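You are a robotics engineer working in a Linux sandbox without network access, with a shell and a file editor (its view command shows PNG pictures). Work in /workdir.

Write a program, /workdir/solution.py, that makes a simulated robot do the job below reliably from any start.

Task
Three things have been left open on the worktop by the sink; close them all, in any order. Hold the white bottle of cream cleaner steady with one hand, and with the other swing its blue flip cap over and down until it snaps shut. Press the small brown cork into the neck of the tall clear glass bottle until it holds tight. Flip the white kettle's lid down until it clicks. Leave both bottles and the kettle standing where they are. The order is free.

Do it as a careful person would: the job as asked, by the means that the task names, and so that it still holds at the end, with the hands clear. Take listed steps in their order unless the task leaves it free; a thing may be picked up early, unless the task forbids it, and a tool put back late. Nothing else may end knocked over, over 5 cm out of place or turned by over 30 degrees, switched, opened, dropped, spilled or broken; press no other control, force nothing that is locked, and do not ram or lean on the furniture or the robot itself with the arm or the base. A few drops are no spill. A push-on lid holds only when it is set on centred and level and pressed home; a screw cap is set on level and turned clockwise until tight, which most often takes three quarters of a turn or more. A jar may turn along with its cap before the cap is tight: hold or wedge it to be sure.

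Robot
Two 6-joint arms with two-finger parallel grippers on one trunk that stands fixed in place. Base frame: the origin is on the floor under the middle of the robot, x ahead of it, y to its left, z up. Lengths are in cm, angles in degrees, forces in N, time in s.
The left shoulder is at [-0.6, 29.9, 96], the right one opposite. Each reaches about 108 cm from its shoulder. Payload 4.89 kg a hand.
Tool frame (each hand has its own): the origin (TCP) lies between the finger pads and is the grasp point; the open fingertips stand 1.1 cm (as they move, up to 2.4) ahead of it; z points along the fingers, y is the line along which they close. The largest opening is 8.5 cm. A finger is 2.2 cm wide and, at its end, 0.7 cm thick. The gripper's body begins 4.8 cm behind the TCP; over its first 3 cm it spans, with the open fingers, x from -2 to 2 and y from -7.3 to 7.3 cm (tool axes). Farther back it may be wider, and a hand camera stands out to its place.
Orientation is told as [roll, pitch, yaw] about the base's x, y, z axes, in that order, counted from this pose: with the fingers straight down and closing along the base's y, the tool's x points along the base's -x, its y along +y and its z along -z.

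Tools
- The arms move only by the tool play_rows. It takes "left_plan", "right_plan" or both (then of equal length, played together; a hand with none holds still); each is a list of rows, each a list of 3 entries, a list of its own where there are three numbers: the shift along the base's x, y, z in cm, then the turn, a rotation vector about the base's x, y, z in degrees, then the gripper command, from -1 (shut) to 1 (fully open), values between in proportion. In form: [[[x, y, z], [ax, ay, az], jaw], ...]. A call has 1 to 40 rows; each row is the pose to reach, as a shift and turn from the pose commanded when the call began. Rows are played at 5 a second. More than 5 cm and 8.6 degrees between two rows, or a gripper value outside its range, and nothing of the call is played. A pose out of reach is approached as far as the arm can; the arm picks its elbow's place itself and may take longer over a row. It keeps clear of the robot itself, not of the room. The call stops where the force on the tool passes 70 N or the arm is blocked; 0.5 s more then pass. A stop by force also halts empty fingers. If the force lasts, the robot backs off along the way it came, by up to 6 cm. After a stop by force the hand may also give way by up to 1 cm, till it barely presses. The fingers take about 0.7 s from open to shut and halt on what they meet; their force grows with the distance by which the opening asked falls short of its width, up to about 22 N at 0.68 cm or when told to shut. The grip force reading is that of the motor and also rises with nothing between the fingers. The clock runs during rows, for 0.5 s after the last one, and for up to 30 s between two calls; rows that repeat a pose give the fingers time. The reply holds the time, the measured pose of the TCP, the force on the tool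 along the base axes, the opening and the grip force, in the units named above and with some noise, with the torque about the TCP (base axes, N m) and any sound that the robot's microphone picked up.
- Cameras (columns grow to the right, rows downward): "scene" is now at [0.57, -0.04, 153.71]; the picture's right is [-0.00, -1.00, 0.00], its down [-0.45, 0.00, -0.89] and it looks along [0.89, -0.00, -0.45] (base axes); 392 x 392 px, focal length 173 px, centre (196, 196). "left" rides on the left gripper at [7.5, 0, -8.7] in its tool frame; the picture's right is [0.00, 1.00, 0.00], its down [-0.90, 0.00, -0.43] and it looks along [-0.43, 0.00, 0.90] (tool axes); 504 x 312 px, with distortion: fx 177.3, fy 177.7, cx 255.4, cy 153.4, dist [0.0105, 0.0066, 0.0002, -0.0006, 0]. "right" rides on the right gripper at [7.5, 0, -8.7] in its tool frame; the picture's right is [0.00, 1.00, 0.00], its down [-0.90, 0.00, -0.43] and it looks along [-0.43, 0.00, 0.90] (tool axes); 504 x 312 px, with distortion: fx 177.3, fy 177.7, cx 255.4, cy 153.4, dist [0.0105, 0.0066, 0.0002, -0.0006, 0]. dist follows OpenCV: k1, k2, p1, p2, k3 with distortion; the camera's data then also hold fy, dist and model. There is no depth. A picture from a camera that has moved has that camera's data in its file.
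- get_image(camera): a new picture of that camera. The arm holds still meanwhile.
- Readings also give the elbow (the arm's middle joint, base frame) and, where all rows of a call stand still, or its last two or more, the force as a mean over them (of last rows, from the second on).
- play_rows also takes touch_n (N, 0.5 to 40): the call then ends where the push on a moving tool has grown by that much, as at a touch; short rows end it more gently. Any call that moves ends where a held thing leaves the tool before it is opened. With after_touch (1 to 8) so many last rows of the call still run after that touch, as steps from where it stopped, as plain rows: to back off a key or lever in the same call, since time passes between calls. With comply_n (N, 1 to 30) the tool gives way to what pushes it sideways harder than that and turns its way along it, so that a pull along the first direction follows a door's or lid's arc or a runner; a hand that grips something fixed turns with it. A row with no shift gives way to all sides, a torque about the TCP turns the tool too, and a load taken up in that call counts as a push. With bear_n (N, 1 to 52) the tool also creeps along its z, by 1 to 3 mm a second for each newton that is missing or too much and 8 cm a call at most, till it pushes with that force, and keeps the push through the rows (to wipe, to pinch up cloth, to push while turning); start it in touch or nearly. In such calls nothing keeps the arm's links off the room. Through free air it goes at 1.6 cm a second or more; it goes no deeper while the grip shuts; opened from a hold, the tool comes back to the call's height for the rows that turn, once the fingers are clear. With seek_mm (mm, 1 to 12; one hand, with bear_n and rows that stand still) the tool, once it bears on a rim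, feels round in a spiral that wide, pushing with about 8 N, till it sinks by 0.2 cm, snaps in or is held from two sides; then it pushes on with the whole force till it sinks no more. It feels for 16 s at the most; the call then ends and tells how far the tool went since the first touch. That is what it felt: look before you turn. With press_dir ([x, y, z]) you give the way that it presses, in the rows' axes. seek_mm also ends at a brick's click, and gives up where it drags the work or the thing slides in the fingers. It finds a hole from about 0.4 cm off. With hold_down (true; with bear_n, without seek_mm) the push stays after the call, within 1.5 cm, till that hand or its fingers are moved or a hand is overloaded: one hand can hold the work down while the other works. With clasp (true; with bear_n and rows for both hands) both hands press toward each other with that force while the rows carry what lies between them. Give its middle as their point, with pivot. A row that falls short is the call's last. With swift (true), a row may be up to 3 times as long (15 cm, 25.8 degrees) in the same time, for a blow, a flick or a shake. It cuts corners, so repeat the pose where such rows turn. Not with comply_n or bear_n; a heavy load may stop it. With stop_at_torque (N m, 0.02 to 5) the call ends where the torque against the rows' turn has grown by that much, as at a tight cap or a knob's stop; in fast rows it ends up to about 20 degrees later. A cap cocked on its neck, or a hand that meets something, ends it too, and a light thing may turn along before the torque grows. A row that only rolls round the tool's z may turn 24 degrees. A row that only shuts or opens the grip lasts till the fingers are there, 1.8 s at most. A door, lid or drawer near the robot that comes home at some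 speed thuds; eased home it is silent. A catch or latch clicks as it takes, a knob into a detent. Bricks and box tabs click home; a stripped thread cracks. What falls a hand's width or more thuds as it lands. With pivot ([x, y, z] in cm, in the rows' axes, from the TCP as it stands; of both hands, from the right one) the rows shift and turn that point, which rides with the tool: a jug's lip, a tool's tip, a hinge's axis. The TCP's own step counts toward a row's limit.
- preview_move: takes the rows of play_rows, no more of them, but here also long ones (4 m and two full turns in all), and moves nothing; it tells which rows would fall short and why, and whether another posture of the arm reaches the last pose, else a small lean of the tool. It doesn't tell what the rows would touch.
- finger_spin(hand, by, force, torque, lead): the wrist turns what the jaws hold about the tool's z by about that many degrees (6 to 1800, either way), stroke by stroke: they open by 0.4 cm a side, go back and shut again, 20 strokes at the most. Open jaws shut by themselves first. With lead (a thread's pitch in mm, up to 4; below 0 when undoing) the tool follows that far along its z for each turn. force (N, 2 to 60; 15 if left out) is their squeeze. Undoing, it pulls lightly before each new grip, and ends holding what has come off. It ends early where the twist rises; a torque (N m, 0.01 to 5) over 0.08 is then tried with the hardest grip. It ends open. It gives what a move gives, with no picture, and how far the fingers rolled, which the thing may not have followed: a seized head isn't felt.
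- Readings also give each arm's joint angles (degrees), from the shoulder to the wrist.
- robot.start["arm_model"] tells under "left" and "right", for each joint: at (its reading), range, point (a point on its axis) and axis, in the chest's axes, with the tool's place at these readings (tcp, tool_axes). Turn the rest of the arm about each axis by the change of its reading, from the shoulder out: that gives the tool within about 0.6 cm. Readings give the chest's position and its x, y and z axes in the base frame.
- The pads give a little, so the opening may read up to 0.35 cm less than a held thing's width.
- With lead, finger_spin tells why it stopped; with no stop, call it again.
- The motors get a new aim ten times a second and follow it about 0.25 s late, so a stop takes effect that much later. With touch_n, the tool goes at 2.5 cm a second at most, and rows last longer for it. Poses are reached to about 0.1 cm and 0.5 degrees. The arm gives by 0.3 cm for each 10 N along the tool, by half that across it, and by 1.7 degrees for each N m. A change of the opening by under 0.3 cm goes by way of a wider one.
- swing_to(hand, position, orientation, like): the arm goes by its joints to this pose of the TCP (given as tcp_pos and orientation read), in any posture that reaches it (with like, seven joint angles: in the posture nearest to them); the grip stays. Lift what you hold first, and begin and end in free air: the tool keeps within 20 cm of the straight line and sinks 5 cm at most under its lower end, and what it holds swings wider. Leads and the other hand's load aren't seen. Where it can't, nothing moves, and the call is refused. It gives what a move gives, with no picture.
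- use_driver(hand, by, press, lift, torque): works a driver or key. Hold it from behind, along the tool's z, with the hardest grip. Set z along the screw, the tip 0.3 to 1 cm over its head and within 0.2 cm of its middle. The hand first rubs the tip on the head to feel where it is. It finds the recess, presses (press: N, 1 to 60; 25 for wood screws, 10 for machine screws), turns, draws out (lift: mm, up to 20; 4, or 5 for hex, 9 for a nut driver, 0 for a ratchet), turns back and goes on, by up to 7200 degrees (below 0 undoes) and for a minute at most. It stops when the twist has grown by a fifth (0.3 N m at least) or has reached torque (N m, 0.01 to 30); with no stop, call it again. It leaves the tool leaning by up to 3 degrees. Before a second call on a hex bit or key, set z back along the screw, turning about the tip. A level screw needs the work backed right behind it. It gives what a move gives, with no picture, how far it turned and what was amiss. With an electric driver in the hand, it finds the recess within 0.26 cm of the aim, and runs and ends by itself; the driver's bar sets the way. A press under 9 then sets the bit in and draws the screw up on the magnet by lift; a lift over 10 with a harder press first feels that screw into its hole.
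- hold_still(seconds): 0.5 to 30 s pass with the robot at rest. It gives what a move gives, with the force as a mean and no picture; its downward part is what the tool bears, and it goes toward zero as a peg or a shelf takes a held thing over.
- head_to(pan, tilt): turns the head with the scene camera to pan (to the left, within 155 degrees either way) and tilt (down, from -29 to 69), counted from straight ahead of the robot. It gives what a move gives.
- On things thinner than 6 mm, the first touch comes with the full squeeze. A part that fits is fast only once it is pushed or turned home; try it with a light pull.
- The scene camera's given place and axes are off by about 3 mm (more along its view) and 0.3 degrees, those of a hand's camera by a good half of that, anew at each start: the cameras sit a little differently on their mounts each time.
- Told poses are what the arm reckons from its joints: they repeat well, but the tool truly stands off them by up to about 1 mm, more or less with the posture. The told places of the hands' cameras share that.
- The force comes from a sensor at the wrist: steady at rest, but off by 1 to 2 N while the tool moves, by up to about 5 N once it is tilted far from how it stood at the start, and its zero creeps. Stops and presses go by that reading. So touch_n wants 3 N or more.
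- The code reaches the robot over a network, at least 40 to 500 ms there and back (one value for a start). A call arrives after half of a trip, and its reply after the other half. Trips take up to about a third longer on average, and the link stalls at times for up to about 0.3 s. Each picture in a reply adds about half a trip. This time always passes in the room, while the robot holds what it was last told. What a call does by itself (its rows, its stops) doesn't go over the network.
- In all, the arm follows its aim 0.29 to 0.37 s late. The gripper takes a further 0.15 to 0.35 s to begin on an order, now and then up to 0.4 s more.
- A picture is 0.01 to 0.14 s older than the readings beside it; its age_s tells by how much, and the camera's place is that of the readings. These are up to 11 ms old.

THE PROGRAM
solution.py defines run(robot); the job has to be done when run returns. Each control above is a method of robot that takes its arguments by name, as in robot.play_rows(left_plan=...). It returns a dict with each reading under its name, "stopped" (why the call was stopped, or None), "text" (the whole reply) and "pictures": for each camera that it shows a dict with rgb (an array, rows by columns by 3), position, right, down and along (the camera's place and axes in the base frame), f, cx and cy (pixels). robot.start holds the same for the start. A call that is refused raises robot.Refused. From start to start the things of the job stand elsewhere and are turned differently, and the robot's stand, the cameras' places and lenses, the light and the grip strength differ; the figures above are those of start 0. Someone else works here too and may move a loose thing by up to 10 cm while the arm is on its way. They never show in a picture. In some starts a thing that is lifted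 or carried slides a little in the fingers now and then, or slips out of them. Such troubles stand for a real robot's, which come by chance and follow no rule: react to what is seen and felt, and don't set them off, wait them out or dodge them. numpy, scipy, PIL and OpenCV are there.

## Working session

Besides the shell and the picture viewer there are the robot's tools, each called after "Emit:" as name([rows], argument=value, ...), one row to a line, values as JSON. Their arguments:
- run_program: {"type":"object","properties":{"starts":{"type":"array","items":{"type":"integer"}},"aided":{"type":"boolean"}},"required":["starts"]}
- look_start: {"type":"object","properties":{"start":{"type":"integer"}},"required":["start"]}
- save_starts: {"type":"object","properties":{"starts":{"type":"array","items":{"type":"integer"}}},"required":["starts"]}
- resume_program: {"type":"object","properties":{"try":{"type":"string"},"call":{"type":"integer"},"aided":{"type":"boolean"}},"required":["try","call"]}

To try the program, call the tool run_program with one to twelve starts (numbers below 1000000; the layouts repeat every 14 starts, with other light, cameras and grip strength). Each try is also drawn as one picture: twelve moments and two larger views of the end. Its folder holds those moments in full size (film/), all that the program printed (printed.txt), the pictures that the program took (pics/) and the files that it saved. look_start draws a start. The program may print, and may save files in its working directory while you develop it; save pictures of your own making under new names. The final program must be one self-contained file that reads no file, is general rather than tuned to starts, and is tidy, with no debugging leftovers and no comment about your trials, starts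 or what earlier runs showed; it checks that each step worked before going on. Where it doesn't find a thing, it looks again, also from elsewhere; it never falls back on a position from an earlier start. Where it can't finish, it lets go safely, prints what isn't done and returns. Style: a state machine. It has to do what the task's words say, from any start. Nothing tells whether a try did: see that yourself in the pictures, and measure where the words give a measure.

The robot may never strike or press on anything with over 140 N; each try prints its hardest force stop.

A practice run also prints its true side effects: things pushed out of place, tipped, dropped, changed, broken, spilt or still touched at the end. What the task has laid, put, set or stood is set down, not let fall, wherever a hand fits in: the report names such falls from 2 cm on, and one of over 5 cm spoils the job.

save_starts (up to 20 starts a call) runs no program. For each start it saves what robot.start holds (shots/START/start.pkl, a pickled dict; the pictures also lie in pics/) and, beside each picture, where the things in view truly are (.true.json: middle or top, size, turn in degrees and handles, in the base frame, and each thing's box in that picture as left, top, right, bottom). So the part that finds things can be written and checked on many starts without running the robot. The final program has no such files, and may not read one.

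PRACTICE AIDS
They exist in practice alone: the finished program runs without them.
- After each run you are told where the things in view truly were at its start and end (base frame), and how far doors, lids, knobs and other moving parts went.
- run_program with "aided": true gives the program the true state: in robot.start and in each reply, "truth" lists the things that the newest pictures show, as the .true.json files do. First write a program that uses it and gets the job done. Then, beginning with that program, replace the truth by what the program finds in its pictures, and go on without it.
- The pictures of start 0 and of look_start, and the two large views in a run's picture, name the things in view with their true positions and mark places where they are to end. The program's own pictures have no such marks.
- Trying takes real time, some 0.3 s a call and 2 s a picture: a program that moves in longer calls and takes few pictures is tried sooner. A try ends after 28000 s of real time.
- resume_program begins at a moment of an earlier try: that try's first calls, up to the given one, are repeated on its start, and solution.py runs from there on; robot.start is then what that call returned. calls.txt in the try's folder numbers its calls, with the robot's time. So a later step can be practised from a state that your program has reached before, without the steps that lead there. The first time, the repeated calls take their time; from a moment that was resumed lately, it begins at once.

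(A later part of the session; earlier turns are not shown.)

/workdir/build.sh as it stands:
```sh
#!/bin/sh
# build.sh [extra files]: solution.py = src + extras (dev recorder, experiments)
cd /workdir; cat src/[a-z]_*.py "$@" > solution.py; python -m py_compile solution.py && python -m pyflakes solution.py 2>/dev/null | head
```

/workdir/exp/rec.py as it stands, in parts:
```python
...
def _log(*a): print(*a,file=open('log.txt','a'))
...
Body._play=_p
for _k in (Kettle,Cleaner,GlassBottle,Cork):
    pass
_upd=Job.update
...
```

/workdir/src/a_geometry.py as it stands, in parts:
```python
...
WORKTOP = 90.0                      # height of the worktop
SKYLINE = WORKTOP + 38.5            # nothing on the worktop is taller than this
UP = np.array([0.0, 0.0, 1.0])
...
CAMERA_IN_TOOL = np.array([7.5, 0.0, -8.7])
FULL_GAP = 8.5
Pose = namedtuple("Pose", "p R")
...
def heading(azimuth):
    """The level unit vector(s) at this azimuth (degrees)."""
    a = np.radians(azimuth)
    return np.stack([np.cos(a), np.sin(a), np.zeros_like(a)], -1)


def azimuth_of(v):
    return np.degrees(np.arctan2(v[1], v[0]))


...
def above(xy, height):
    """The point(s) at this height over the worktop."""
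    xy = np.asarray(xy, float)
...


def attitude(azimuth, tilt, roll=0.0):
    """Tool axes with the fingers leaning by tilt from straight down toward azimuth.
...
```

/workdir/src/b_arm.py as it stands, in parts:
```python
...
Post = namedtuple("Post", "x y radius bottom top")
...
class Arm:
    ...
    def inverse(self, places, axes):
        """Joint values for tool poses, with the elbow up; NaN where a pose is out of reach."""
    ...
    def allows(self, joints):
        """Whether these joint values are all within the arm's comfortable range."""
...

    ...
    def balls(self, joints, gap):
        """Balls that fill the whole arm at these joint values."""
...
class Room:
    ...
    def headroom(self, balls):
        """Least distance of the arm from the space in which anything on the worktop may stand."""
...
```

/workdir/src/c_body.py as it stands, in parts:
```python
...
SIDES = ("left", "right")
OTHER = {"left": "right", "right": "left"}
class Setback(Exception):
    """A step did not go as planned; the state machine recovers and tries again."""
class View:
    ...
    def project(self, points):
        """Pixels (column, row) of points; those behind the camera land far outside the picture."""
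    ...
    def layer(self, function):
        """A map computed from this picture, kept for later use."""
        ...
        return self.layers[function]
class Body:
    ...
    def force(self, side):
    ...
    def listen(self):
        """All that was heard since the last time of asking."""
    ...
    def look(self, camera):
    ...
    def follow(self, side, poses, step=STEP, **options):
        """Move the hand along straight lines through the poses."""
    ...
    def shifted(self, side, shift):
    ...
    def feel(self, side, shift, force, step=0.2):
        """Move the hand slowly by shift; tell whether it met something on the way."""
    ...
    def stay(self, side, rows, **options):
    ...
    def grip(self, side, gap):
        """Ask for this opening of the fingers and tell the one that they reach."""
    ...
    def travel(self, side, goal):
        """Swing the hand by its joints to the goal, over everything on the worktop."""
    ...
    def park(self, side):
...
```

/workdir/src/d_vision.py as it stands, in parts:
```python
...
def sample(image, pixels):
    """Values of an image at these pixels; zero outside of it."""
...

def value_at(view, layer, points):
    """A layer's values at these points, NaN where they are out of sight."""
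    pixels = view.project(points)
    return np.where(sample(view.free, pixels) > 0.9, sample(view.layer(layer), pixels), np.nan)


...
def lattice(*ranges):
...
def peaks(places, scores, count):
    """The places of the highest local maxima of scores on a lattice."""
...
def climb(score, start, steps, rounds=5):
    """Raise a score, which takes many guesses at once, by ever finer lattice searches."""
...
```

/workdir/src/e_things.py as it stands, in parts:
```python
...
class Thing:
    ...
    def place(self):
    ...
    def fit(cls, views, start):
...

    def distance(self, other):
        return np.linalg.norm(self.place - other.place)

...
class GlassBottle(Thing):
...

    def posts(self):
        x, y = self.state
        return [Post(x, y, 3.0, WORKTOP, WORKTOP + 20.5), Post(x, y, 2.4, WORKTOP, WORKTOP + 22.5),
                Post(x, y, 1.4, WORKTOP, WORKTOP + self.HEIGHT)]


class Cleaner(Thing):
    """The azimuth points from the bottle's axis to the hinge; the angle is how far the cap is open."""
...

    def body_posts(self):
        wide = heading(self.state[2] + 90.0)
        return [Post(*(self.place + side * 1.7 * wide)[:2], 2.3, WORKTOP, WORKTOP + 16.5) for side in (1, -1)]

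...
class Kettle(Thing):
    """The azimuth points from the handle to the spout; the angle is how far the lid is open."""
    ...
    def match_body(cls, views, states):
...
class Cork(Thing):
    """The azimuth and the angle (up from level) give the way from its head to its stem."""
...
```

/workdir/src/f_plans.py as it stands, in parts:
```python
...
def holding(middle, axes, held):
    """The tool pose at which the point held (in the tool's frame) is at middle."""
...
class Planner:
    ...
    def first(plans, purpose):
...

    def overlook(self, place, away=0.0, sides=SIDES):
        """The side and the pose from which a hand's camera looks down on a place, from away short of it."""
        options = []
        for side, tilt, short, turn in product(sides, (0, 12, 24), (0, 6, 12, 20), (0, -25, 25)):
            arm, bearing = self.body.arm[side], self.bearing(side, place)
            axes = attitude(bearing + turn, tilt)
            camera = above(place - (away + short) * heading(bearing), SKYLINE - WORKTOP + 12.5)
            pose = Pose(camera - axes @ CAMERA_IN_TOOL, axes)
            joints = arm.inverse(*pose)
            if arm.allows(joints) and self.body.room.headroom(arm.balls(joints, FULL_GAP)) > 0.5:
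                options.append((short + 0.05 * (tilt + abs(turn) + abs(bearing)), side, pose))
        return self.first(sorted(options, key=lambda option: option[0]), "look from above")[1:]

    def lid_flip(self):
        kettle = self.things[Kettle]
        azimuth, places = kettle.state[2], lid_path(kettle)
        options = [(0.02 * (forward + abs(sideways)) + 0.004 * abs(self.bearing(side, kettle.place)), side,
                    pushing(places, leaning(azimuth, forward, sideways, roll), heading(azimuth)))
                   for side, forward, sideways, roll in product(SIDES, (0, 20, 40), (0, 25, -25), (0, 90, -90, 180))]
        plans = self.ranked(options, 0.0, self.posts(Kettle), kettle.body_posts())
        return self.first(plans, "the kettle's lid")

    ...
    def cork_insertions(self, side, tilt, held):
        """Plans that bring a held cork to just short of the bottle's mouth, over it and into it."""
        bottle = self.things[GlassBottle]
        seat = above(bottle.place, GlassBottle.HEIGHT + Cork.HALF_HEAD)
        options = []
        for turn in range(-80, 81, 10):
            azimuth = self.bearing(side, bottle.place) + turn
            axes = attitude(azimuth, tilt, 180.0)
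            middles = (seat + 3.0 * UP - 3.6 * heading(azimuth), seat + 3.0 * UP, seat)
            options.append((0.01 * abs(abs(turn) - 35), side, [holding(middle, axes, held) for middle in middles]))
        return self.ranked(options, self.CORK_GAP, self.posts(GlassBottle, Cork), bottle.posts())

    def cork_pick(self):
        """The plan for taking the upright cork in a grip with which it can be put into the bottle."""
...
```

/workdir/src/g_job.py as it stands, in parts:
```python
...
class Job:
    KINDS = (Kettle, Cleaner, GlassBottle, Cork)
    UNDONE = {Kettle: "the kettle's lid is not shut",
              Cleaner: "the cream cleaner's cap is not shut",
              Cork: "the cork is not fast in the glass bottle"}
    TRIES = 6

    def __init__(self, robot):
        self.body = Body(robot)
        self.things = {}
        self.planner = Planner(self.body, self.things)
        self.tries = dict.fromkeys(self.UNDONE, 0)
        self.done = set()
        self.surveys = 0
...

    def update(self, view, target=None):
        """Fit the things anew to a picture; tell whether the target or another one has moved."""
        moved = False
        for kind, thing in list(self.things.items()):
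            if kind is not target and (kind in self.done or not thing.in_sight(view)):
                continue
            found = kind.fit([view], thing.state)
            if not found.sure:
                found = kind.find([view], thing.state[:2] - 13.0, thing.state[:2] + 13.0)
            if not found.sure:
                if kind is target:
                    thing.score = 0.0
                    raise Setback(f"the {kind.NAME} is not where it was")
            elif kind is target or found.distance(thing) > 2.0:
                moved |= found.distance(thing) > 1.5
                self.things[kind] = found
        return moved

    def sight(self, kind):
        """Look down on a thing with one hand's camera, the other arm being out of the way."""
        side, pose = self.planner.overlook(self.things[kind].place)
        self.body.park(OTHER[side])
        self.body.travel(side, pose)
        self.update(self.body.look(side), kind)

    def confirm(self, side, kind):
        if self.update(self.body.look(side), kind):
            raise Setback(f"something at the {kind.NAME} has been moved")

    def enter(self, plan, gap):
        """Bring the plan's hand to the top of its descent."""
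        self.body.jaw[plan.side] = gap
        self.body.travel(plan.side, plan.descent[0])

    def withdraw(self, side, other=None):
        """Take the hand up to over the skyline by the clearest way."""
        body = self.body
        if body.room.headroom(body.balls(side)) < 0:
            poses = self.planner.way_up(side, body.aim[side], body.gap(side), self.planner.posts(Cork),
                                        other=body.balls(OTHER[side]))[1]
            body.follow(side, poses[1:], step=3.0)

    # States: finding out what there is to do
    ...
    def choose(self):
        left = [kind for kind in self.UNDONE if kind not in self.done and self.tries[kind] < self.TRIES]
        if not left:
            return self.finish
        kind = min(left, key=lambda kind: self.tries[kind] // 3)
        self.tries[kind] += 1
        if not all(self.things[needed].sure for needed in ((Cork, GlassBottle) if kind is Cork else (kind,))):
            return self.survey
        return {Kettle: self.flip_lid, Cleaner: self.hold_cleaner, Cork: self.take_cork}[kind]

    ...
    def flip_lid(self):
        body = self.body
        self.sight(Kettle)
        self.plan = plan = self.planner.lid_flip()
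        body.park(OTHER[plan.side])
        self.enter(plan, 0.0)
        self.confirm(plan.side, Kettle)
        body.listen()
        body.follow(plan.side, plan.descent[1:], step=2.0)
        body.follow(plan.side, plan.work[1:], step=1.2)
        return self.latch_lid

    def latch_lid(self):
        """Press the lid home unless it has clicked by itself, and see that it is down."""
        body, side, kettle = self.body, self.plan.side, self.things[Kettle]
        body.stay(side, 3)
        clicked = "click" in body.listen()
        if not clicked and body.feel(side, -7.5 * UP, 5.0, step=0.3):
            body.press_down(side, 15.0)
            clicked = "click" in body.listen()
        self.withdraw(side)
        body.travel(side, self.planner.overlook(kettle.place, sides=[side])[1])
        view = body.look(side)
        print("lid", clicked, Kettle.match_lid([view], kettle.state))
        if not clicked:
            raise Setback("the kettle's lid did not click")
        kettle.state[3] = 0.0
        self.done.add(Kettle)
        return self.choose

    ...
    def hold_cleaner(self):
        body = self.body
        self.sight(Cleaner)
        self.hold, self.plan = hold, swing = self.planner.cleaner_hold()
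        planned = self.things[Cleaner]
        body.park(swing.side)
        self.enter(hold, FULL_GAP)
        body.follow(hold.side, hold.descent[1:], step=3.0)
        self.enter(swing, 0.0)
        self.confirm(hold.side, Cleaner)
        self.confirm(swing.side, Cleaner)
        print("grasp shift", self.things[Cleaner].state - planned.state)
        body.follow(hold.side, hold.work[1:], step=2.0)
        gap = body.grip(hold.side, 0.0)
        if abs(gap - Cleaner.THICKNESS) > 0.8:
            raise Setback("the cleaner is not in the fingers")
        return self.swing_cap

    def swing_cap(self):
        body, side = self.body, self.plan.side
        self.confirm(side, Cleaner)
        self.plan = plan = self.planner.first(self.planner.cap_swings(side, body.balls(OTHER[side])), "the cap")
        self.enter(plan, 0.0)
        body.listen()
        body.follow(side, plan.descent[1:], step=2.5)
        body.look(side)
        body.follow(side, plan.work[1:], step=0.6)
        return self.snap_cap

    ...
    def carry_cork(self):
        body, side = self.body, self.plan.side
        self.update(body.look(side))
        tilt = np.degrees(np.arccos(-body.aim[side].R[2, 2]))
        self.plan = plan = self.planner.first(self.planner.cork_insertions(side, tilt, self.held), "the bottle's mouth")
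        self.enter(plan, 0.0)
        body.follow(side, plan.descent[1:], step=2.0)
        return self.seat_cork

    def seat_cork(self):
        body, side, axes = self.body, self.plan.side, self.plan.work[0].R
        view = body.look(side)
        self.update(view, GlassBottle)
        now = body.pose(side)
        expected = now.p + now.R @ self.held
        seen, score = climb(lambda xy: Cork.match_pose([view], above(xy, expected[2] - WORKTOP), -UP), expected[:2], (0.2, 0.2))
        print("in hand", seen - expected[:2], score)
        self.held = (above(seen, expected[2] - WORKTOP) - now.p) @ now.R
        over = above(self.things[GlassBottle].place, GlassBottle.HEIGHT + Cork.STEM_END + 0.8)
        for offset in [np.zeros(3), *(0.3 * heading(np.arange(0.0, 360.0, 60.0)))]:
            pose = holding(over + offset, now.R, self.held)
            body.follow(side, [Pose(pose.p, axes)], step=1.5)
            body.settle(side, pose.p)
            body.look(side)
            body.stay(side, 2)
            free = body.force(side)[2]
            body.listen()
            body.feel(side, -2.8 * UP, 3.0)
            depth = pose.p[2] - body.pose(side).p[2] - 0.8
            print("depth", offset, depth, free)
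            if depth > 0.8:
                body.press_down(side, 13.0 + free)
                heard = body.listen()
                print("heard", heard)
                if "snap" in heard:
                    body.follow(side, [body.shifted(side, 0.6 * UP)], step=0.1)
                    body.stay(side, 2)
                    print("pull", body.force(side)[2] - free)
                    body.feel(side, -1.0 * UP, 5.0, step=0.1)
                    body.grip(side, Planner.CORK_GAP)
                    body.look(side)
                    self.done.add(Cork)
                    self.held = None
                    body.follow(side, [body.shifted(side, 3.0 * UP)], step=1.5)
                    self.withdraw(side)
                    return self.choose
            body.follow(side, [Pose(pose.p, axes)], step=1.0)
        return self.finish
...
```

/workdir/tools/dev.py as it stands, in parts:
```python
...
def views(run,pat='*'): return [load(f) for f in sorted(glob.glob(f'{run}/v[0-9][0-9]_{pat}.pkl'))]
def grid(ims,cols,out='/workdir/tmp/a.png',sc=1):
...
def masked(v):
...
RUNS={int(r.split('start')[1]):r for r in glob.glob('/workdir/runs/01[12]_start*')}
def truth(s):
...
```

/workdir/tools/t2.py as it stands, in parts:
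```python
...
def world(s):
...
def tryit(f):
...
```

View /workdir/tmp/a.png

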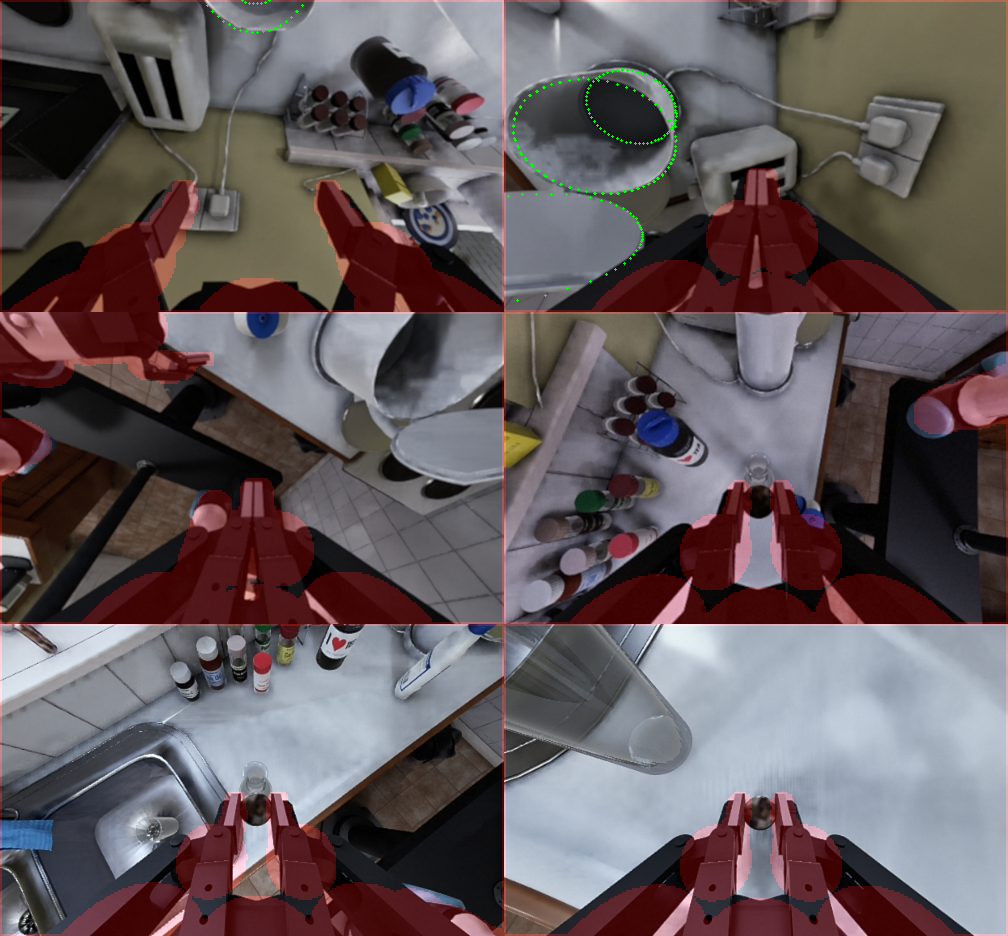

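```bash
cd /workdir; cat >> tools/dev.py <<'E'
def zoom(v,c,half=40,sc=5,pts=(),gain=1.0,mask=False):
    M=np.array([[sc,0,(half-c[0])*sc],[0,sc,(half-c[1])*sc]],float); im=cv2.warpAffine((masked(v) if mask else v.rgb)*gain,M,(2*half*sc,)*2,flags=cv2.INTER_CUBIC)
    for P in pts:
        for p in np.reshape(P,(-1,2))@M[:,:2].T+M[:,2]:
            if np.abs(p).max()<5000: cv2.circle(im,(int(round(p[0])),int(round(p[1]))),1,(0,255,0),-1)
    return im
def ring(v,c,r,n=16): return v.project(np.array(c)+r*heading(np.arange(n)*360/n))
E
python - <<'E'
exec(open('tools/dev.py').read())
ims=[]
for s in (0,1,6):
    V=views(f'runs/013_start{s}','seat_cork'); v=V[0]; g=truth(s)['glass']
    ims.append(zoom(v,(255,170),42,4,gain=1.2))
for s in (0,1,6):
    V=views(f'runs/013_start{s}','seat_cork'); v=V[0]; g=truth(s)['glass']
    ims.append(zoom(v,(255,170),42,4,[ring(v,above(g,35),1.25),ring(v,above(g,20.3),2.87),ring(v,above(g,0),3)],gain=1.2))
for s in (0,1,6):
    V=views(f'runs/013_start{s}','take_cork'); v=V[-1]
    ims.append(zoom(v,(255,180),28,6,gain=1.3))
grid(ims,3)
E
```

```text
(no output)
```

View /workdir/tmp/a.png

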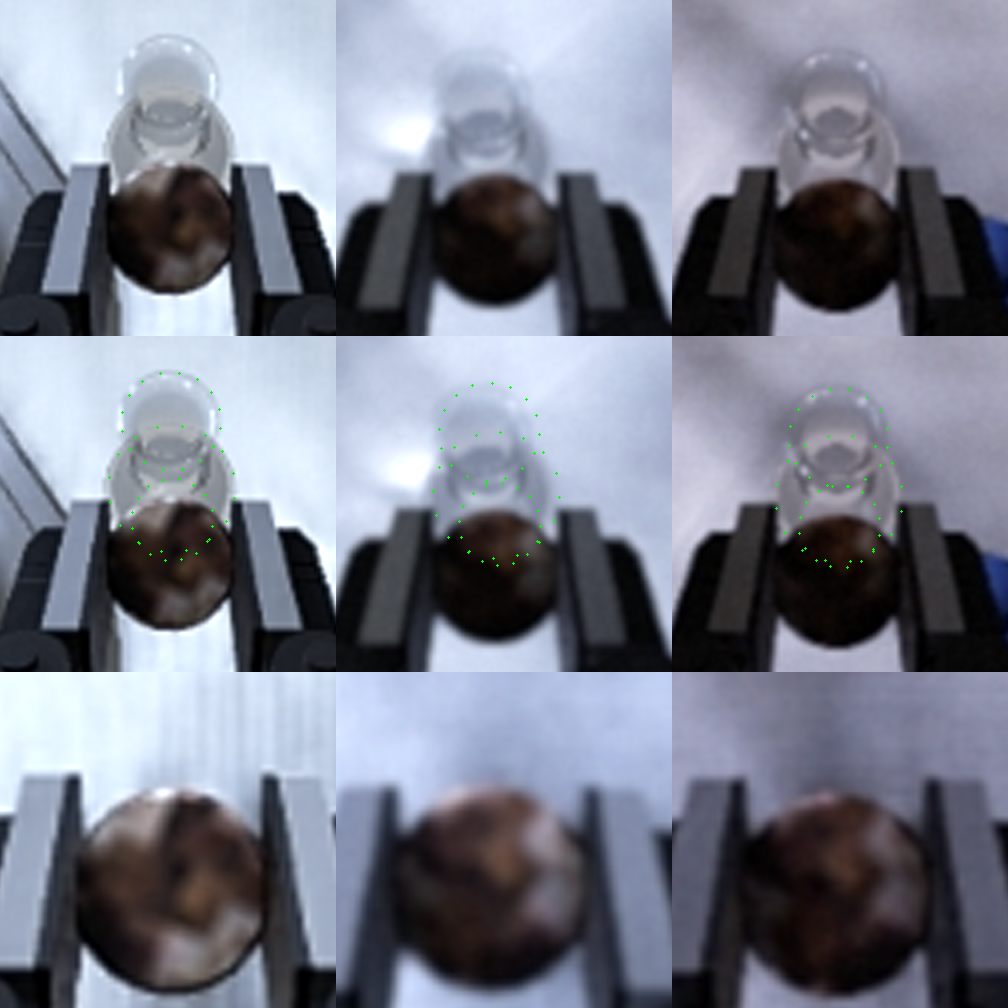

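```bash
cd /workdir; python - <<'E'
exec(open('tools/dev.py').read())
ims=[]
for s in sorted(RUNS):
    v=views(RUNS[s],'glass1')[0]; g=truth(s)['glass']
    im=zoom(v,v.project(above(g,25)),25,4); m=np.median(im); ims.append((im-m)*2+160)
grid(ims,5)
E
```

```text
(no output)
```

View /workdir/tmp/a.png

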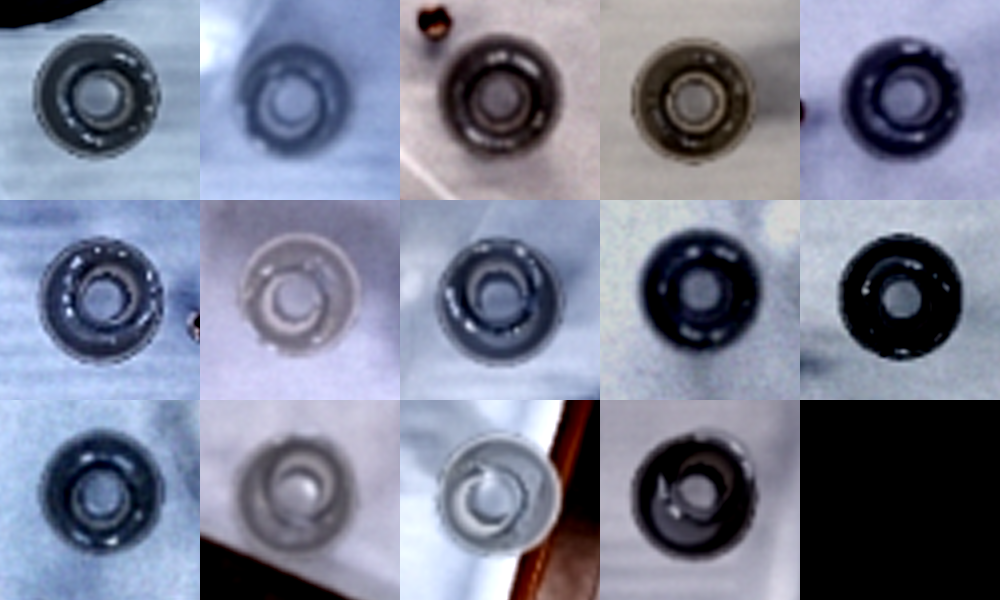

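```bash
cd /workdir; cat > tools/t3.py <<'E'
exec(open('tools/dev.py').read())
np.set_printoptions(precision=2,suppress=True,linewidth=220)
def roundness(view,centres,radii,lim):
    rings=centres[...,None,None,:]+radii[:,None,None]*heading(np.arange(0,360,7.5))
    st=np.diff(sample(view.layer(lightness),view.project(rings)),axis=-2)
    return np.sum(np.tanh(st/lim).mean(-1)**2,-1)
D={s:(views(RUNS[s],'glass1')[0],views(RUNS[s],'glass2')[0],views(RUNS[s],'cork')[0],truth(s)) for s in sorted(RUNS)}
def est(v,st,bands,lim): return climb(lambda xy:sum(w*roundness(v,above(xy,h),np.arange(a,b,0.08),lim) for h,a,b,w in bands),st,(0.15,0.15),5)
for name,bands in dict(outer=[(20.3,2.5,3.3,1)],inner=[(24,0.5,1.1,1)],both=[(20.3,2.5,3.3,1),(24,0.5,1.1,1)],all=[(22,0.5,3.2,1)]).items():
  for lim in (0.01,0.03,1):
    E=[];F=[];S=[]
    for s,(g1,g2,c,T) in D.items():
        a,sc=est(g1,T['glass'][:2],bands,lim); b=est(g2,T['glass'][:2],bands,lim)[0]; k=est(c,T['cork'][:2],[(3.0,0.7,1.7,1)],0.3)[0]
        E.append(a-T['glass'][:2]-(k-T['cork'][:2])); F.append(a-b); S.append(sc)
    E=np.array(E);F=np.array(F)
    print(name,lim,'vs cork mean',E.mean(0),'sd',E.std(0),'max',np.abs(E).max(),'| two views mean',F.mean(0),'sd',F.std(0),'score',np.min(S).round(2),np.max(S).round(2))
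E
python tools/t3.py
```

```text
outer 0.01 vs cork mean [ 0.06 -0.04] sd [0.1  0.13] max 0.3187499999999964 | two views mean [ 0.05 -0.04] sd [0.22 0.09] score 3.68 8.76
outer 0.03 vs cork mean [ 0.06 -0.05] sd [0.09 0.12] max 0.24374999999999647 | two views mean [ 0.07 -0.04] sd [0.14 0.07] score 1.88 7.36
outer 1 vs cork mean [ 0.05 -0.05] sd [0.09 0.1 ] max 0.19687500000000568 | two views mean [ 0.07 -0.05] sd [0.13 0.06] score 0.0 0.03
inner 0.01 vs cork mean [ 0.04 -0.06] sd [0.13 0.1 ] max 0.2812500000000071 | two views mean [ 0.2  -0.07] sd [0.22 0.17] score 3.85 6.66
inner 0.03 vs cork mean [ 0.04 -0.06] sd [0.13 0.12] max 0.27187499999999254 | two views mean [0.23 0.1 ] sd [0.23 0.2 ] score 1.52 4.88
inner 1 vs cork mean [ 0.06 -0.04] sd [0.16 0.12] max 0.3374999999999986 | two views mean [0.2  0.17] sd [0.25 0.21] score 0.0 0.02
both 0.01 vs cork mean [ 0.05 -0.07] sd [0.1  0.11] max 0.22499999999999432 | two views mean [ 0.14 -0.09] sd [0.19 0.1 ] score 6.87 14.99
both 0.03 vs cork mean [ 0.04 -0.05] sd [0.1  0.11] max 0.22499999999999254 | two views mean [ 0.07 -0.03] sd [0.17 0.07] score 3.19 12.01
both 1 vs cork mean [ 0.04 -0.06] sd [0.1 0.1] max 0.24374999999999325 | two views mean [ 0.06 -0.04] sd [0.16 0.07] score 0.01 0.05
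all 0.01 vs cork mean [ 0.04 -0.1 ] sd [0.13 0.14] max 0.30937500000000284 | two views mean [ 0.18 -0.14] sd [0.2  0.14] score 10.36 20.27
all 0.03 vs cork mean [ 0.02 -0.07] sd [0.11 0.12] max 0.22499999999999254 | two views mean [ 0.2  -0.12] sd [0.13 0.12] score 5.0 13.61
all 1 vs cork mean [ 0.04 -0.08] sd [0.12 0.12] max 0.2812500000000071 | two views mean [ 0.22 -0.13] sd [0.16 0.09] score 0.01 0.05
```

```bash
cd /workdir; python - <<'E'
p='src/d_vision.py'; s=open(p).read()
a=s.index("def value_at(")
s=s[:a]+'''def roundness(view, centres, low, high):
    """How strongly the picture's edges form level circles about these centres, with radii from low to high."""
    rings = np.linspace(low, high, 12)[:, None, None] * heading(np.arange(0.0, 360.0, 7.5))
    steps = np.diff(sample(view.layer(lightness), view.project(centres[..., None, None, :] + rings)), axis=-2)
    return np.sum(np.tanh(steps / 0.05).mean(-1) ** 2, -1)


'''+s[a:]
open(p,'w').write(s)

p='src/e_things.py'; s=open(p).read()
s=s.replace('''    def distance(self, other):''','''    def refit(self, views):
        return self.fit(views, self.state)

    def distance(self, other):''')
s=s.replace('''    def posts(self):
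        x, y = self.state
        return [Post(x, y, 3.0,''','''    def centred(self, view):
        """The bottle's exact place, from a picture taken straight down its axis."""
        def score(xy):
            return roundness(view, above(xy, 20.3), 2.45, 3.35) + roundness(view, above(xy, 30.0), 0.5, 1.2)

        places = self.state + lattice((-1.0, 1.1, 0.25), (-1.0, 1.1, 0.25))
        return GlassBottle(*climb(score, peaks(places, score(places), 1)[0], (0.12, 0.12)))

    def posts(self):
        x, y = self.state
        return [Post(x, y, 3.0,''')
s=s.replace('''    def body_posts(self):
        ahead = heading(self.state[2])''','''    def refit(self, views):
        return Kettle(*climb(lambda states: self.match_body(views, states), self.state, (0.6, 0.6, 0.0, 0.0)))

    def body_posts(self):
        ahead = heading(self.state[2])''')
open(p,'w').write(s)

p='src/f_plans.py'; s=open(p).read()
a=s.index("    def overlook("); b=s.index("    def lid_flip")
s=s[:a]+'''    def overlook(self, thing, sides=SIDES):
        """The side and the pose from which a hand's camera has a good view down on a thing."""
        target = above(thing.place, thing.SIGHT_HEIGHTS[1])
        options = []
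        for side, tilt, short, turn in product(sides, (0, 12, 24), range(4, 33, 4), (0, -25, 25)):
            arm, bearing = self.body.arm[side], self.bearing(side, target)
            axes = attitude(bearing + turn, tilt)
            camera = above(target - short * heading(bearing), SKYLINE - WORKTOP + 13.0)
            x, _, z = (target - camera) @ axes
            pose = Pose(camera - axes @ CAMERA_IN_TOOL, axes)
            joints = arm.inverse(*pose)
            if (0.1 < -x / z < 0.4 and arm.allows(joints)
                    and self.body.room.headroom(arm.balls(joints, FULL_GAP)) > 0.5):
                options.append((abs(short - 12) + 0.1 * (abs(turn) + abs(bearing)), side, pose))
        return self.first(sorted(options, key=lambda option: option[0]), "look from above")[1:]

'''+s[b:]
s=s.replace('''"""Plans that bring a held cork to just short of the bottle's mouth, over it and into it."""''','''"""Plans that bring the camera straight over the bottle's mouth, then a held cork over it and into it."""''')
s=s.replace('''            middles = (seat + 3.0 * UP - 3.6 * heading(azimuth), seat + 3.0 * UP, seat)
            options.append((0.01 * abs(abs(turn) - 35), side, [holding(middle, axes, held) for middle in middles]))
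''','''            options.append((0.01 * abs(abs(turn) - 35), side,
                            [holding(seat + 16.5 * UP, attitude(azimuth, 22.0, 180.0), CAMERA_IN_TOOL),
                             holding(seat + 3.0 * UP, axes, held), holding(seat, axes, held)]))
''')
open(p,'w').write(s)

p='src/g_job.py'; s=open(p).read()
a=s.index("    def update(self"); b=s.index("    def enter(")
s=s[:a]+'''    def confirm(self, side, kind):
        """See with a hand's camera that a thing still stands where it did, and refine its place."""
        thing = self.things[kind]
        found = thing.refit([self.body.look(side)])
        if not found.sure or found.distance(thing) > 1.5:
            thing.score = 0.0
            raise Setback(f"the {kind.NAME} is not where it was")
        self.things[kind] = found

    def sight(self, kind):
        """Look down on a thing with one hand's camera, the other arm being out of the way."""
        side, pose = self.planner.overlook(self.things[kind])
        self.body.park(OTHER[side])
        self.body.travel(side, pose)
        self.confirm(side, kind)

'''+s[b:]
s=s.replace('''        self.confirm(plan.side, Kettle)
''','''        body.look(plan.side)
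''')
s=s.replace("self.planner.overlook(kettle.place, sides=[side])","self.planner.overlook(kettle, [side])")
a=s.index("        planned = self.things[Cleaner]"); b=s.index("        self.plan = plan = self.planner.first(self.planner.cap_swings")
s=s[:a]+'''        body.park(swing.side)
        self.enter(hold, FULL_GAP)
        body.look(hold.side)
        body.follow(hold.side, hold.descent[1:], step=3.0)
        planned = self.things[Cleaner]
        self.confirm(hold.side, Cleaner)
        cleaner, grasp = self.things[Cleaner], hold.work[-1]
        body.follow(hold.side, [Pose(pose.p + (cleaner.place - planned.place) / 2, pose.R) for pose in hold.work], step=2.0)
        if abs(body.grip(hold.side, 0.0) - Cleaner.THICKNESS) > 0.8:
            raise Setback("the cleaner is not in the fingers")
        across = grasp.R[:, 1]
        cleaner.state[:2] += (across * ((body.pose(hold.side).p - cleaner.place) @ across))[:2]
        cleaner.state[2] = planned.state[2]
        return self.swing_cap

    def swing_cap(self):
        body, side = self.body, self.plan.side
'''+s[b:]
s=s.replace('''        body.listen()
        body.follow(side, plan.descent[1:], step=2.5)
''','''        body.look(side)
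        body.listen()
        body.follow(side, plan.descent[1:], step=2.5)
''')
s=s.replace('''        body.look(side)
        body.follow(side, plan.descent[::-1], step=3.0)
''','''        del self.things[Cork]
        body.look(side)
        body.follow(side, plan.descent[::-1], step=3.0)
''')
s=s.replace("        self.update(body.look(side))\n","        body.look(side)\n")
a=s.index("    def seat_cork(self):"); b=s.index("        for offset in [np.zeros(3)")
s=s[:a]+'''    def seat_cork(self):
        body, side, axes = self.body, self.plan.side, self.plan.work[-1].R
        for _ in range(3):
            view = body.look(side)
            self.things[GlassBottle] = bottle = self.things[GlassBottle].centred(view)
            error = (bottle.place - view.origin) * [1, 1, 0]
            print("mouth", bottle.state, bottle.score, error)
            if np.linalg.norm(error) < 0.2:
                break
            body.follow(side, [body.shifted(side, error)])
        over = above(bottle.place, GlassBottle.HEIGHT + Cork.STEM_END + 0.8)
        body.follow(side, [holding(over + 0.8 * UP, axes, self.held)], step=1.5)
        view = body.look(side)
        now = body.pose(side)
        top = now.p + now.R @ self.held + Cork.HALF_HEAD * UP
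        seen, score = climb(lambda xy: roundness(view, above(xy, top[2] - WORKTOP), 0.9, 1.4), top[:2], (0.15, 0.15))
        print("in hand", (above(seen, top[2] - WORKTOP) - top) @ attitude(azimuth_of(axes[:, 2]), 0, 180), score)
        self.held = self.held + (above(seen, top[2] - WORKTOP) - top) @ now.R
'''+s[b:]
s=s.replace('''                    body.follow(side, [body.shifted(side, 0.6 * UP)], step=0.1)
                    body.stay(side, 2)
                    print("pull", body.force(side)[2] - free)
                    body.feel(side, -1.0 * UP, 5.0, step=0.1)
''','''                    for rise in (0.55, 0.15, 0.15, 0.15, 0.15, 0.15):
                        body.follow(side, [body.shifted(side, rise * UP)], step=0.2)
                        body.stay(side, 2)
                        print("pull", body.force(side)[2] - free)
                        if body.force(side)[2] - free < -2.0:
                            break
                    body.follow(side, [body.shifted(side, -0.2 * UP)])
''')
s=s.replace("        if not all(self.things[needed].sure for needed in","        if not all(needed in self.things and self.things[needed].sure for needed in")
s=s.replace("TRIES = 6","TRIES = 2")
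open(p,'w').write(s)

p='exp/rec.py'; s=open(p).read()
a=s.index("for _k in"); b=s.index("_first=")
s=s[:a]+'''_upd=Job.confirm
def _u(self,side,kind):
    try: return _upd(self,side,kind)
    finally: _log('   confirm',kind.__name__,self.things[kind].state,'%.2f'%self.things[kind].score)
Job.confirm=_u
_ch=Job.choose
def choose(self):
    _log('   things',*[f'{k.__name__}{t.state} {t.score:.2f}' for k,t in self.things.items()]); return _ch(self)
Job.choose=choose
'''+s[b:]
open(p,'w').write(s)
E
./build.sh exp/rec.py; python - <<'E'
exec(open('tools/t2.py').read().split("if __name__")[0])
for s in sorted(RUNS):
    b,th,P=world(s); out=[]
    for k in (Kettle,Cleaner,Cork):
        try: side,p=P.overlook(th[k]); out.append((side[0],p.p.round(),round(np.degrees(np.arccos(-p.R[2,2])))))
        except Setback: out.append('FAIL')
    print(s,*out,tryit(P.cork_pick))
E
```

```text
0 ('r', array([ 63., -34., 133.]), 0) ('r', array([ 56., -16., 133.]), 0) ('l', array([ 53.,  36., 133.]), 0) l c0.1 az22 t36 r180 [ 0.   0.  33.7] 0.1s
1 ('r', array([ 63., -34., 133.]), 0) ('l', array([ 49.,  25., 133.]), 0) ('l', array([ 53.,  36., 133.]), 0) l c0.1 az-48 t36 r180 [ 0.   0.  33.7] 0.0s<stdin>:5: RuntimeWarning: invalid value encountered in arccos
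Traceback (most recent call last):
  File "<stdin>", line 5, in <module>
ValueError: cannot convert float NaN to integer
```

Emit:
run_program(starts=[0,1,6,9], aided=true)

```text
start 0: the program ran to its end; ended at 170 s after 110 calls; force stops 0; side effects: tall bottle/cap is still touched; picture: runs/014_start0/film.png
truly, at the start (base frame, cm): cream cleaner middle [60.2, -13.5, 100.3], turned -58.0 degrees; cream cleaner flip lid middle [63.5, -11.4, 111.4], turned to 150.0 degrees (shut 0.0, open 150.0); tall glass bottle middle [59.3, 45.8, 107.5], turned -180.0 degrees; kettle lid middle [63.8, -38.7, 121.4], turned to 81.9 degrees (shut 0.0, open 82.0)
truly, at the end (base frame, cm): cream cleaner middle [60.1, -13.5, 100.3], turned -58.0 degrees; cream cleaner flip lid middle [60.1, -13.5, 111.0], turned to -0.0 degrees (shut 0.0, open 150.0); tall glass bottle middle [59.2, 45.7, 107.5], turned -180.0 degrees; kettle lid middle [67.5, -34.0, 114.3], turned to -0.0 degrees (shut 0.0, open 82.0); tall bottle's cork middle [35.0, 52.0, 137.2], turned 67.0 degrees
truly, parts that move: cream cleaner flip lid turns from 0 (shut) to 150 (open) degrees: 150 at the start, -0 to 150 on the way, -0 at the end; kettle lid turns from 0 (shut) to 82 (open) degrees: 81.9 at the start, -0 to 81.9 on the way, -0 at the end; kettle switch turns from 0 (shut) to 14 (open) degrees: -0 at the start, -0 to -0 on the way, -0 at the end; toaster lever slides from 0 (shut) to 58 (open) mm: -0 at the start, -0 to -0 on the way, -0 at the end; browning dial turns from 0 (shut) to 270 (open) degrees: 0 at the start, 0 to 0 on the way, 0 at the end; toaster cancel button slides from 0 (shut) to 4 (open) mm: -0 at the start, -0 to -0 on the way, -0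 at the end
lid True -0.07346977013948036
cap 21.458637067753983 click
mouth [59.36 45.84] 7.7634358406066895 [ 0.2  -0.06 -0.  ]
mouth [59.33 45.82] 8.0567626953125 [-0.03 -0.06 -0.  ]
in hand [ 0.14 -0.02  0.  ] 3.914232015609741
depth [0. 0. 0.] 0.3803931854146583 2.72
depth [0.3 0.  0. ] 0.36039318541467646 2.59
depth [0.15 0.26 0.  ] 0.5103931854146537 2.22
depth [-0.15  0.26  0.  ] 0.36039318541467646 2.11
depth [-0.3  0.   0. ] 0.3803931854146583 2.27
depth [-0.15 -0.26  0.  ] 0.37039318541466737 2.5
depth [ 0.15 -0.26  0.  ] -0.8096068145853395 2.33
Not done: the cork is not fast in the glass bottle

start 1: the program ran to its end; ended at 151 s after 71 calls; force stops 0; side effects: none; picture: runs/014_start1/film.png
truly, at the start (base frame, cm): cream cleaner middle [53.6, 23.5, 100.3], turned -30.0 degrees; cream cleaner flip lid middle [55.6, 26.9, 111.4], turned to 150.0 degrees (shut 0.0, open 150.0); tall glass bottle middle [68.9, 13.6, 107.5], turned -83.0 degrees; kettle lid middle [63.8, -38.7, 121.4], turned to 81.9 degrees (shut 0.0, open 82.0)
truly, at the end (base frame, cm): cream cleaner middle [53.6, 23.4, 100.3], turned -30.0 degrees; cream cleaner flip lid middle [53.6, 23.4, 111.0], turned to -0.0 degrees (shut 0.0, open 150.0); tall glass bottle middle [68.9, 13.6, 107.5], turned -83.0 degrees; kettle lid middle [67.5, -34.0, 114.3], turned to -0.0 degrees (shut 0.0, open 82.0)
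truly, parts that move: cream cleaner flip lid turns from 0 (shut) to 150 (open) degrees: 150 at the start, -0 to 150 on the way, -0 at the end; kettle lid turns from 0 (shut) to 82 (open) degrees: 81.9 at the start, -0 to 81.9 on the way, -0 at the end; kettle switch turns from 0 (shut) to 14 (open) degrees: -0 at the start, -0 to -0 on the way, -0 at the end; toaster lever slides from 0 (shut) to 58 (open) mm: -0 at the start, -0 to -0 on the way, -0 at the end; browning dial turns from 0 (shut) to 270 (open) degrees: 0 at the start, 0 to 0 on the way, 0 at the end; toaster cancel button slides from 0 (shut) to 4 (open) mm: -0 at the start, -0 to -0 on the way, -0 at the end
lid True -0.09844655325452359
cap 21.5099576569298 click
Not done: the cork is not fast in the glass bottle

start 6: the program ran to its end; ended at 168 s after 80 calls; force stops 0; side effects: none; picture: runs/014_start6/film.png
truly, at the start (base frame, cm): cream cleaner middle [50.7, 4.0, 100.3], turned -116.0 degrees; cream cleaner flip lid middle [54.2, 2.2, 111.4], turned to 150.0 degrees (shut 0.0, open 150.0); tall glass bottle middle [61.4, -0.8, 107.5], turned 105.0 degrees; kettle lid middle [63.8, -43.7, 121.4], turned to 81.9 degrees (shut 0.0, open 82.0)
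truly, at the end (base frame, cm): cream cleaner middle [50.7, 4.0, 100.3], turned -116.0 degrees; cream cleaner flip lid middle [50.6, 4.0, 111.0], turned to -0.0 degrees (shut 0.0, open 150.0); tall glass bottle middle [61.1, -0.8, 107.5], turned 106.0 degrees; kettle lid middle [67.5, -38.9, 114.3], turned to -0.0 degrees (shut 0.0, open 82.0)
truly, parts that move: cream cleaner flip lid turns from 0 (shut) to 150 (open) degrees: 150 at the start, -0 to 150 on the way, -0 at the end; kettle lid turns from 0 (shut) to 82 (open) degrees: 81.9 at the start, -0 to 81.9 on the way, -0 at the end; kettle switch turns from 0 (shut) to 14 (open) degrees: -0 at the start, -0 to -0 on the way, -0 at the end; toaster lever slides from 0 (shut) to 58 (open) mm: -0 at the start, -0 to -0 on the way, -0 at the end; browning dial turns from 0 (shut) to 270 (open) degrees: 0 at the start, 0 to 0 on the way, 0 at the end; toaster cancel button slides from 0 (shut) to 4 (open) mm: -0 at the start, -0 to -0 on the way, -0 at the end
lid True 0.045009395694074576
cap 21.464911053120545 click
mouth [61.52 -0.87] 4.354950904846191 [ 0.08 -0.02 -0.  ]
in hand [ 0.  -0.1  0. ] 3.5867068767547607
depth [0. 0. 0.] 1.2417460044468214 1.37
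heard snap
pull 2.9399999999999995
pull -0.030000000000000027
pull -3.77

start 9: the program ran to its end; ended at 145 s after 76 calls; force stops 0; side effects: none; picture: runs/014_start9/film.png
truly, at the start (base frame, cm): cream cleaner middle [72.3, -10.6, 100.3], turned -159.0 degrees; cream cleaner flip lid middle [73.7, -14.3, 111.4], turned to 150.0 degrees (shut 0.0, open 150.0); tall glass bottle middle [72.1, 39.0, 107.5], turned -43.0 degrees; kettle lid middle [68.8, -33.7, 121.4], turned to 81.9 degrees (shut 0.0, open 82.0)
truly, at the end (base frame, cm): cream cleaner middle [72.3, -10.6, 100.3], turned -159.0 degrees; cream cleaner flip lid middle [73.7, -14.3, 111.4], turned to 150.0 degrees (shut 0.0, open 150.0); tall glass bottle middle [72.2, 39.1, 107.5], turned -43.0 degrees; kettle lid middle [72.5, -29.0, 114.3], turned to -0.0 degrees (shut 0.0, open 82.0); tall bottle's cork middle [72.2, 39.1, 125.4], turned -89.0 degrees
truly, parts that move: cream cleaner flip lid turns from 0 (shut) to 150 (open) degrees: 150 at the start, 150 to 150 on the way, 150 at the end; kettle lid turns from 0 (shut) to 82 (open) degrees: 81.9 at the start, -0 to 81.9 on the way, -0 at the end; kettle switch turns from 0 (shut) to 14 (open) degrees: -0 at the start, -0 to -0 on the way, -0 at the end; toaster lever slides from 0 (shut) to 58 (open) mm: -0 at the start, -0 to -0 on the way, -0 at the end; browning dial turns from 0 (shut) to 270 (open) degrees: 0 at the start, 0 to 0 on the way, 0 at the end; toaster cancel button slides from 0 (shut) to 4 (open) mm: -0 at the start, -0 to -0 on the way, -0 at the end
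lid True 0.01959904337685972
Setback in hold_cleaner: the left hand fell short of its aim
Setback in hold_cleaner: the left hand fell short of its aim
mouth [72.08 38.88] 10.354455947875977 [ 0.1  -0.14 -0.  ]
in hand [0.02 0.08 0.  ] 2.492696762084961
depth [0. 0. 0.] 1.2076275670886047 1.31
heard snap
pull 3.15
pull -3.1
Not done: the cream cleaner's cap is not shut
```

```bash
cd /workdir; sed -n '/take_cork/,$p' runs/014_start0/log.txt | head -42 | cut -c1-200; echo; grep things runs/014_start1/log.txt; grep -A7 "plan hold" runs/014_start9/log.txt | head -12 | cut -c1-200
```

```text
  90.8 take_cork l n12  [52.27, 35.66, 132.83] err [-0.01  0.03  0.03] F [-0.1, -0.1, 0.1] gap 8.53  
look v15 left take_cork
   confirm Cork [ 56.72  34.9    0.   -90.  ] 0.54
   plan the cork l c0.1 az22 t36 r180 [ 0.    0.   33.68]
  95.9 take_cork l n21  [56.0, 34.63, 131.95] err [0.02 0.03 0.02] F [0.8, 0.3, 0.8] gap 5.04  
  99.2 take_cork l n13  [56.0, 34.63, 98.21] err [ 0.02  0.03 -0.04] F [1.2, 0.2, 1.8] gap 5.0  
look v16 left take_cork
   confirm Cork [ 57.    35.03   0.   -90.  ] 0.50
 100.6 take_cork l n3  [56.29, 34.76, 94.27] err [0.02 0.03 0.02] F [0.8, 0.3, 1.3] gap 5.0  
look v17 left take_cork
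 102.6 take_cork l n3  [56.28, 34.76, 94.26] err [0.01 0.03 0.01] F [0.8, 0.3, 1.6] gap 2.28  
look v18 left take_cork
 106.4 take_cork l n15  [55.96, 34.62, 131.93] err [-0.02  0.02 -0.  ] F [0.8, 0.0, 0.9] gap 2.28  
look v19 left carry_cork
   plan the bottle's mouth l c0.1 az-36 t22 r180 [0.  0.  0.3]
 111.6 carry_cork l n22  [45.5, 38.31, 144.17] err [-0.02  0.   -0.  ] F [0.8, 0.3, 1.4] gap 2.28  
 116.3 carry_cork l n20  [56.14, 48.07, 132.03] err [0.01 0.03 0.03] F [1.2, -0.3, 2.3] gap 2.28  
 117.4 carry_cork l n2  [56.16, 48.04, 131.73] err [0.03 0.   0.04] F [1.3, 0.1, 1.9] gap 2.28  
look v20 left seat_cork
 118.4 seat_cork l n1  [56.34, 48.02, 131.71] err [0.01 0.04 0.02] F [1.0, -0.2, 1.6] gap 2.28  
look v21 left seat_cork
 119.8 seat_cork l n3  [58.66, 46.31, 130.85] err [-0.03  0.02  0.  ] F [2.0, -0.6, 2.2] gap 2.28  
look v22 left seat_cork
 120.8 seat_cork l n1  [58.58, 46.39, 130.09] err [0.01 0.04 0.04] F [2.1, -0.6, 2.8] gap 2.28  
 121.7 seat_cork l n1  [58.59, 46.34, 129.97] err [ 0.03  0.03 -0.04] F [2.1, -0.9, 3.3] gap 2.28  
 122.6 seat_cork l n1  [58.59, 46.31, 130.08] err [ 0.05 -0.01 -0.01] F [2.2, -0.1, 2.9] gap 2.28  
 123.5 seat_cork l n1  [58.59, 46.31, 130.07] err [ 0.07 -0.05  0.01] F [2.3, -0.1, 2.9] gap 2.28  
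look v23 left seat_cork
 124.7 seat_cork l n2  [58.59, 46.31, 130.07] err [ 0.07 -0.05  0.01] F [2.5, -0.2, 2.7] gap 2.28  
 127.0 seat_cork l n14 {'touch_n': 3.0} [58.48, 46.36, 128.87] err [-0.04 -0.    1.61] F [1.7, -0.2, 3.8] gap 2.28  stopped in row 9 (left hand): the force on the tool changed by as much as was asked;
 128.1 seat_cork l n2  [58.57, 46.37, 130.02] err [ 0.    0.02 -0.03] F [2.5, -0.4, 2.0] gap 2.28  
 129.0 seat_cork l n1  [58.88, 46.38, 130.02] err [ 0.01  0.03 -0.03] F [1.5, -0.8, 2.8] gap 2.28  
look v24 left seat_cork
 130.2 seat_cork l n2  [58.87, 46.37, 130.03] err [ 0.    0.02 -0.02] F [1.7, -0.7, 2.7] gap 2.28  
 132.4 seat_cork l n14 {'touch_n': 3.0} [58.93, 46.38, 128.89] err [0.06 0.03 1.64] F [1.3, -0.3, 3.7] gap 2.28  stopped in row 8 (left hand): the force on the tool changed by as much as was asked; th
 133.5 seat_cork l n2  [58.91, 46.3, 130.02] err [ 0.04 -0.05 -0.03] F [2.0, -0.1, 2.7] gap 2.28  
 134.4 seat_cork l n1  [58.74, 46.58, 130.04] err [ 0.02 -0.03 -0.01] F [2.1, -0.7, 2.2] gap 2.28  
look v25 left seat_cork
 135.6 seat_cork l n2  [58.74, 46.59, 130.04] err [ 0.02 -0.02 -0.01] F [2.1, -0.4, 1.9] gap 2.28  
 138.0 seat_cork l n14 {'touch_n': 3.0} [58.67, 46.59, 128.74] err [-0.05 -0.02  1.49] F [2.4, 0.0, 3.6] gap 2.28  stopped in row 9 (left hand): the force on the tool changed by as much as was asked; 
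 139.1 seat_cork l n2  [58.78, 46.57, 130.02] err [ 0.06 -0.04 -0.03] F [2.9, -0.3, 1.9] gap 2.28  
 140.0 seat_cork l n1  [58.48, 46.6, 130.05] err [ 0.06 -0.01 -0.  ] F [2.5, -0.1, 2.9] gap 2.28  

   things Kettle[ 67.71 -33.57  57.44  82.  ] 0.48 Cleaner[ 53.55  23.33  61.5  137.  ] 0.66 GlassBottle[68.6  13.37] 0.55 Cork[ 57.15  34.44   0.   -90.  ] 0.28
   things Kettle[ 67.68 -33.54  57.44   0.  ] 0.49 Cleaner[ 53.55  23.33  61.5  137.  ] 0.66 GlassBottle[68.6  13.37] 0.55 Cork[ 57.15  34.44   0.   -90.  ] 0.28
   things Kettle[ 67.68 -33.54  57.44   0.  ] 0.49 Cleaner[54.78 22.7  59.5   0.  ] 0.58 GlassBottle[68.6  13.37] 0.55 Cork[ 57.15  34.44   0.   -90.  ] 0.28
   things Kettle[ 67.68 -33.54  57.44   0.  ] 0.49 Cleaner[54.78 22.7  59.5   0.  ] 0.58 GlassBottle[68.62 13.35] 0.60 Cork[57.66 34.56  0.   90.  ] 0.22
   things Kettle[ 67.68 -33.54  57.44   0.  ] 0.49 Cleaner[54.78 22.7  59.5   0.  ] 0.58 GlassBottle[68.65 13.37] 0.58 Cork[ 87.97  59.77 280.     0.  ] 0.30
   plan hold the cleaner l c1.1 az21 t62 r0 [ 0.    0.   30.61]
   plan hold the cleaner r c6.9 az-69 t12 r180 [-14.89   8.73  19.18]
  48.1 hold_cleaner r n16  [34.01, -51.95, 140.44] err [ 0.01  0.05 -0.06] F [0.7, -0.5, 0.4] gap 0.0  
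  53.4 hold_cleaner l n22  [64.98, -10.65, 135.31] err [ 0.03  0.   -0.06] F [5.7, -0.1, 1.4] gap 8.51  
  54.4 hold_cleaner l n1  [63.06, -14.1, 134.8] err [-0.03 -0.01 -0.04] F [6.2, -0.6, 1.2] gap 8.51  
look v10 left hold_cleaner
  56.0 hold_cleaner l n12  [63.12, -14.11, 130.46] err [ 0.03 -0.02 26.23] F [6.2, -0.6, 1.7] gap 8.51  
  57.5 recover l n3  [63.13, -14.11, 130.45] err [ 0.01  0.   -0.01] F [6.1, -0.6, 1.7] gap 8.51  
  59.1 recover l n3  [63.09, -14.09, 134.76] err [-0.03  0.02 -0.08] F [5.9, -0.7, 0.8] gap 8.51  
--
   plan hold the cleaner l c1.2 az21 t62 r0 [ 0.    0.   30.61]
   plan hold the cleaner r c7.1 az-69 t12 r-0 [-14.89   8.73  19.18]
```

```bash
cd /workdir; python - <<'E'
exec(open('tools/dev.py').read())
V=views('runs/014_start0')
ims=[zoom(V[i-1],(255,182),25,5,gain=1.3) for i in (18,19,20,22,23,28,29)]
W=views('runs/014_start1'); 
for v in W[:5]: ims.append(zoom(v,v.project(truth(1)['cork']),15,8,mask=True))
grid(ims,4)
E
```

```text
(no output)
```

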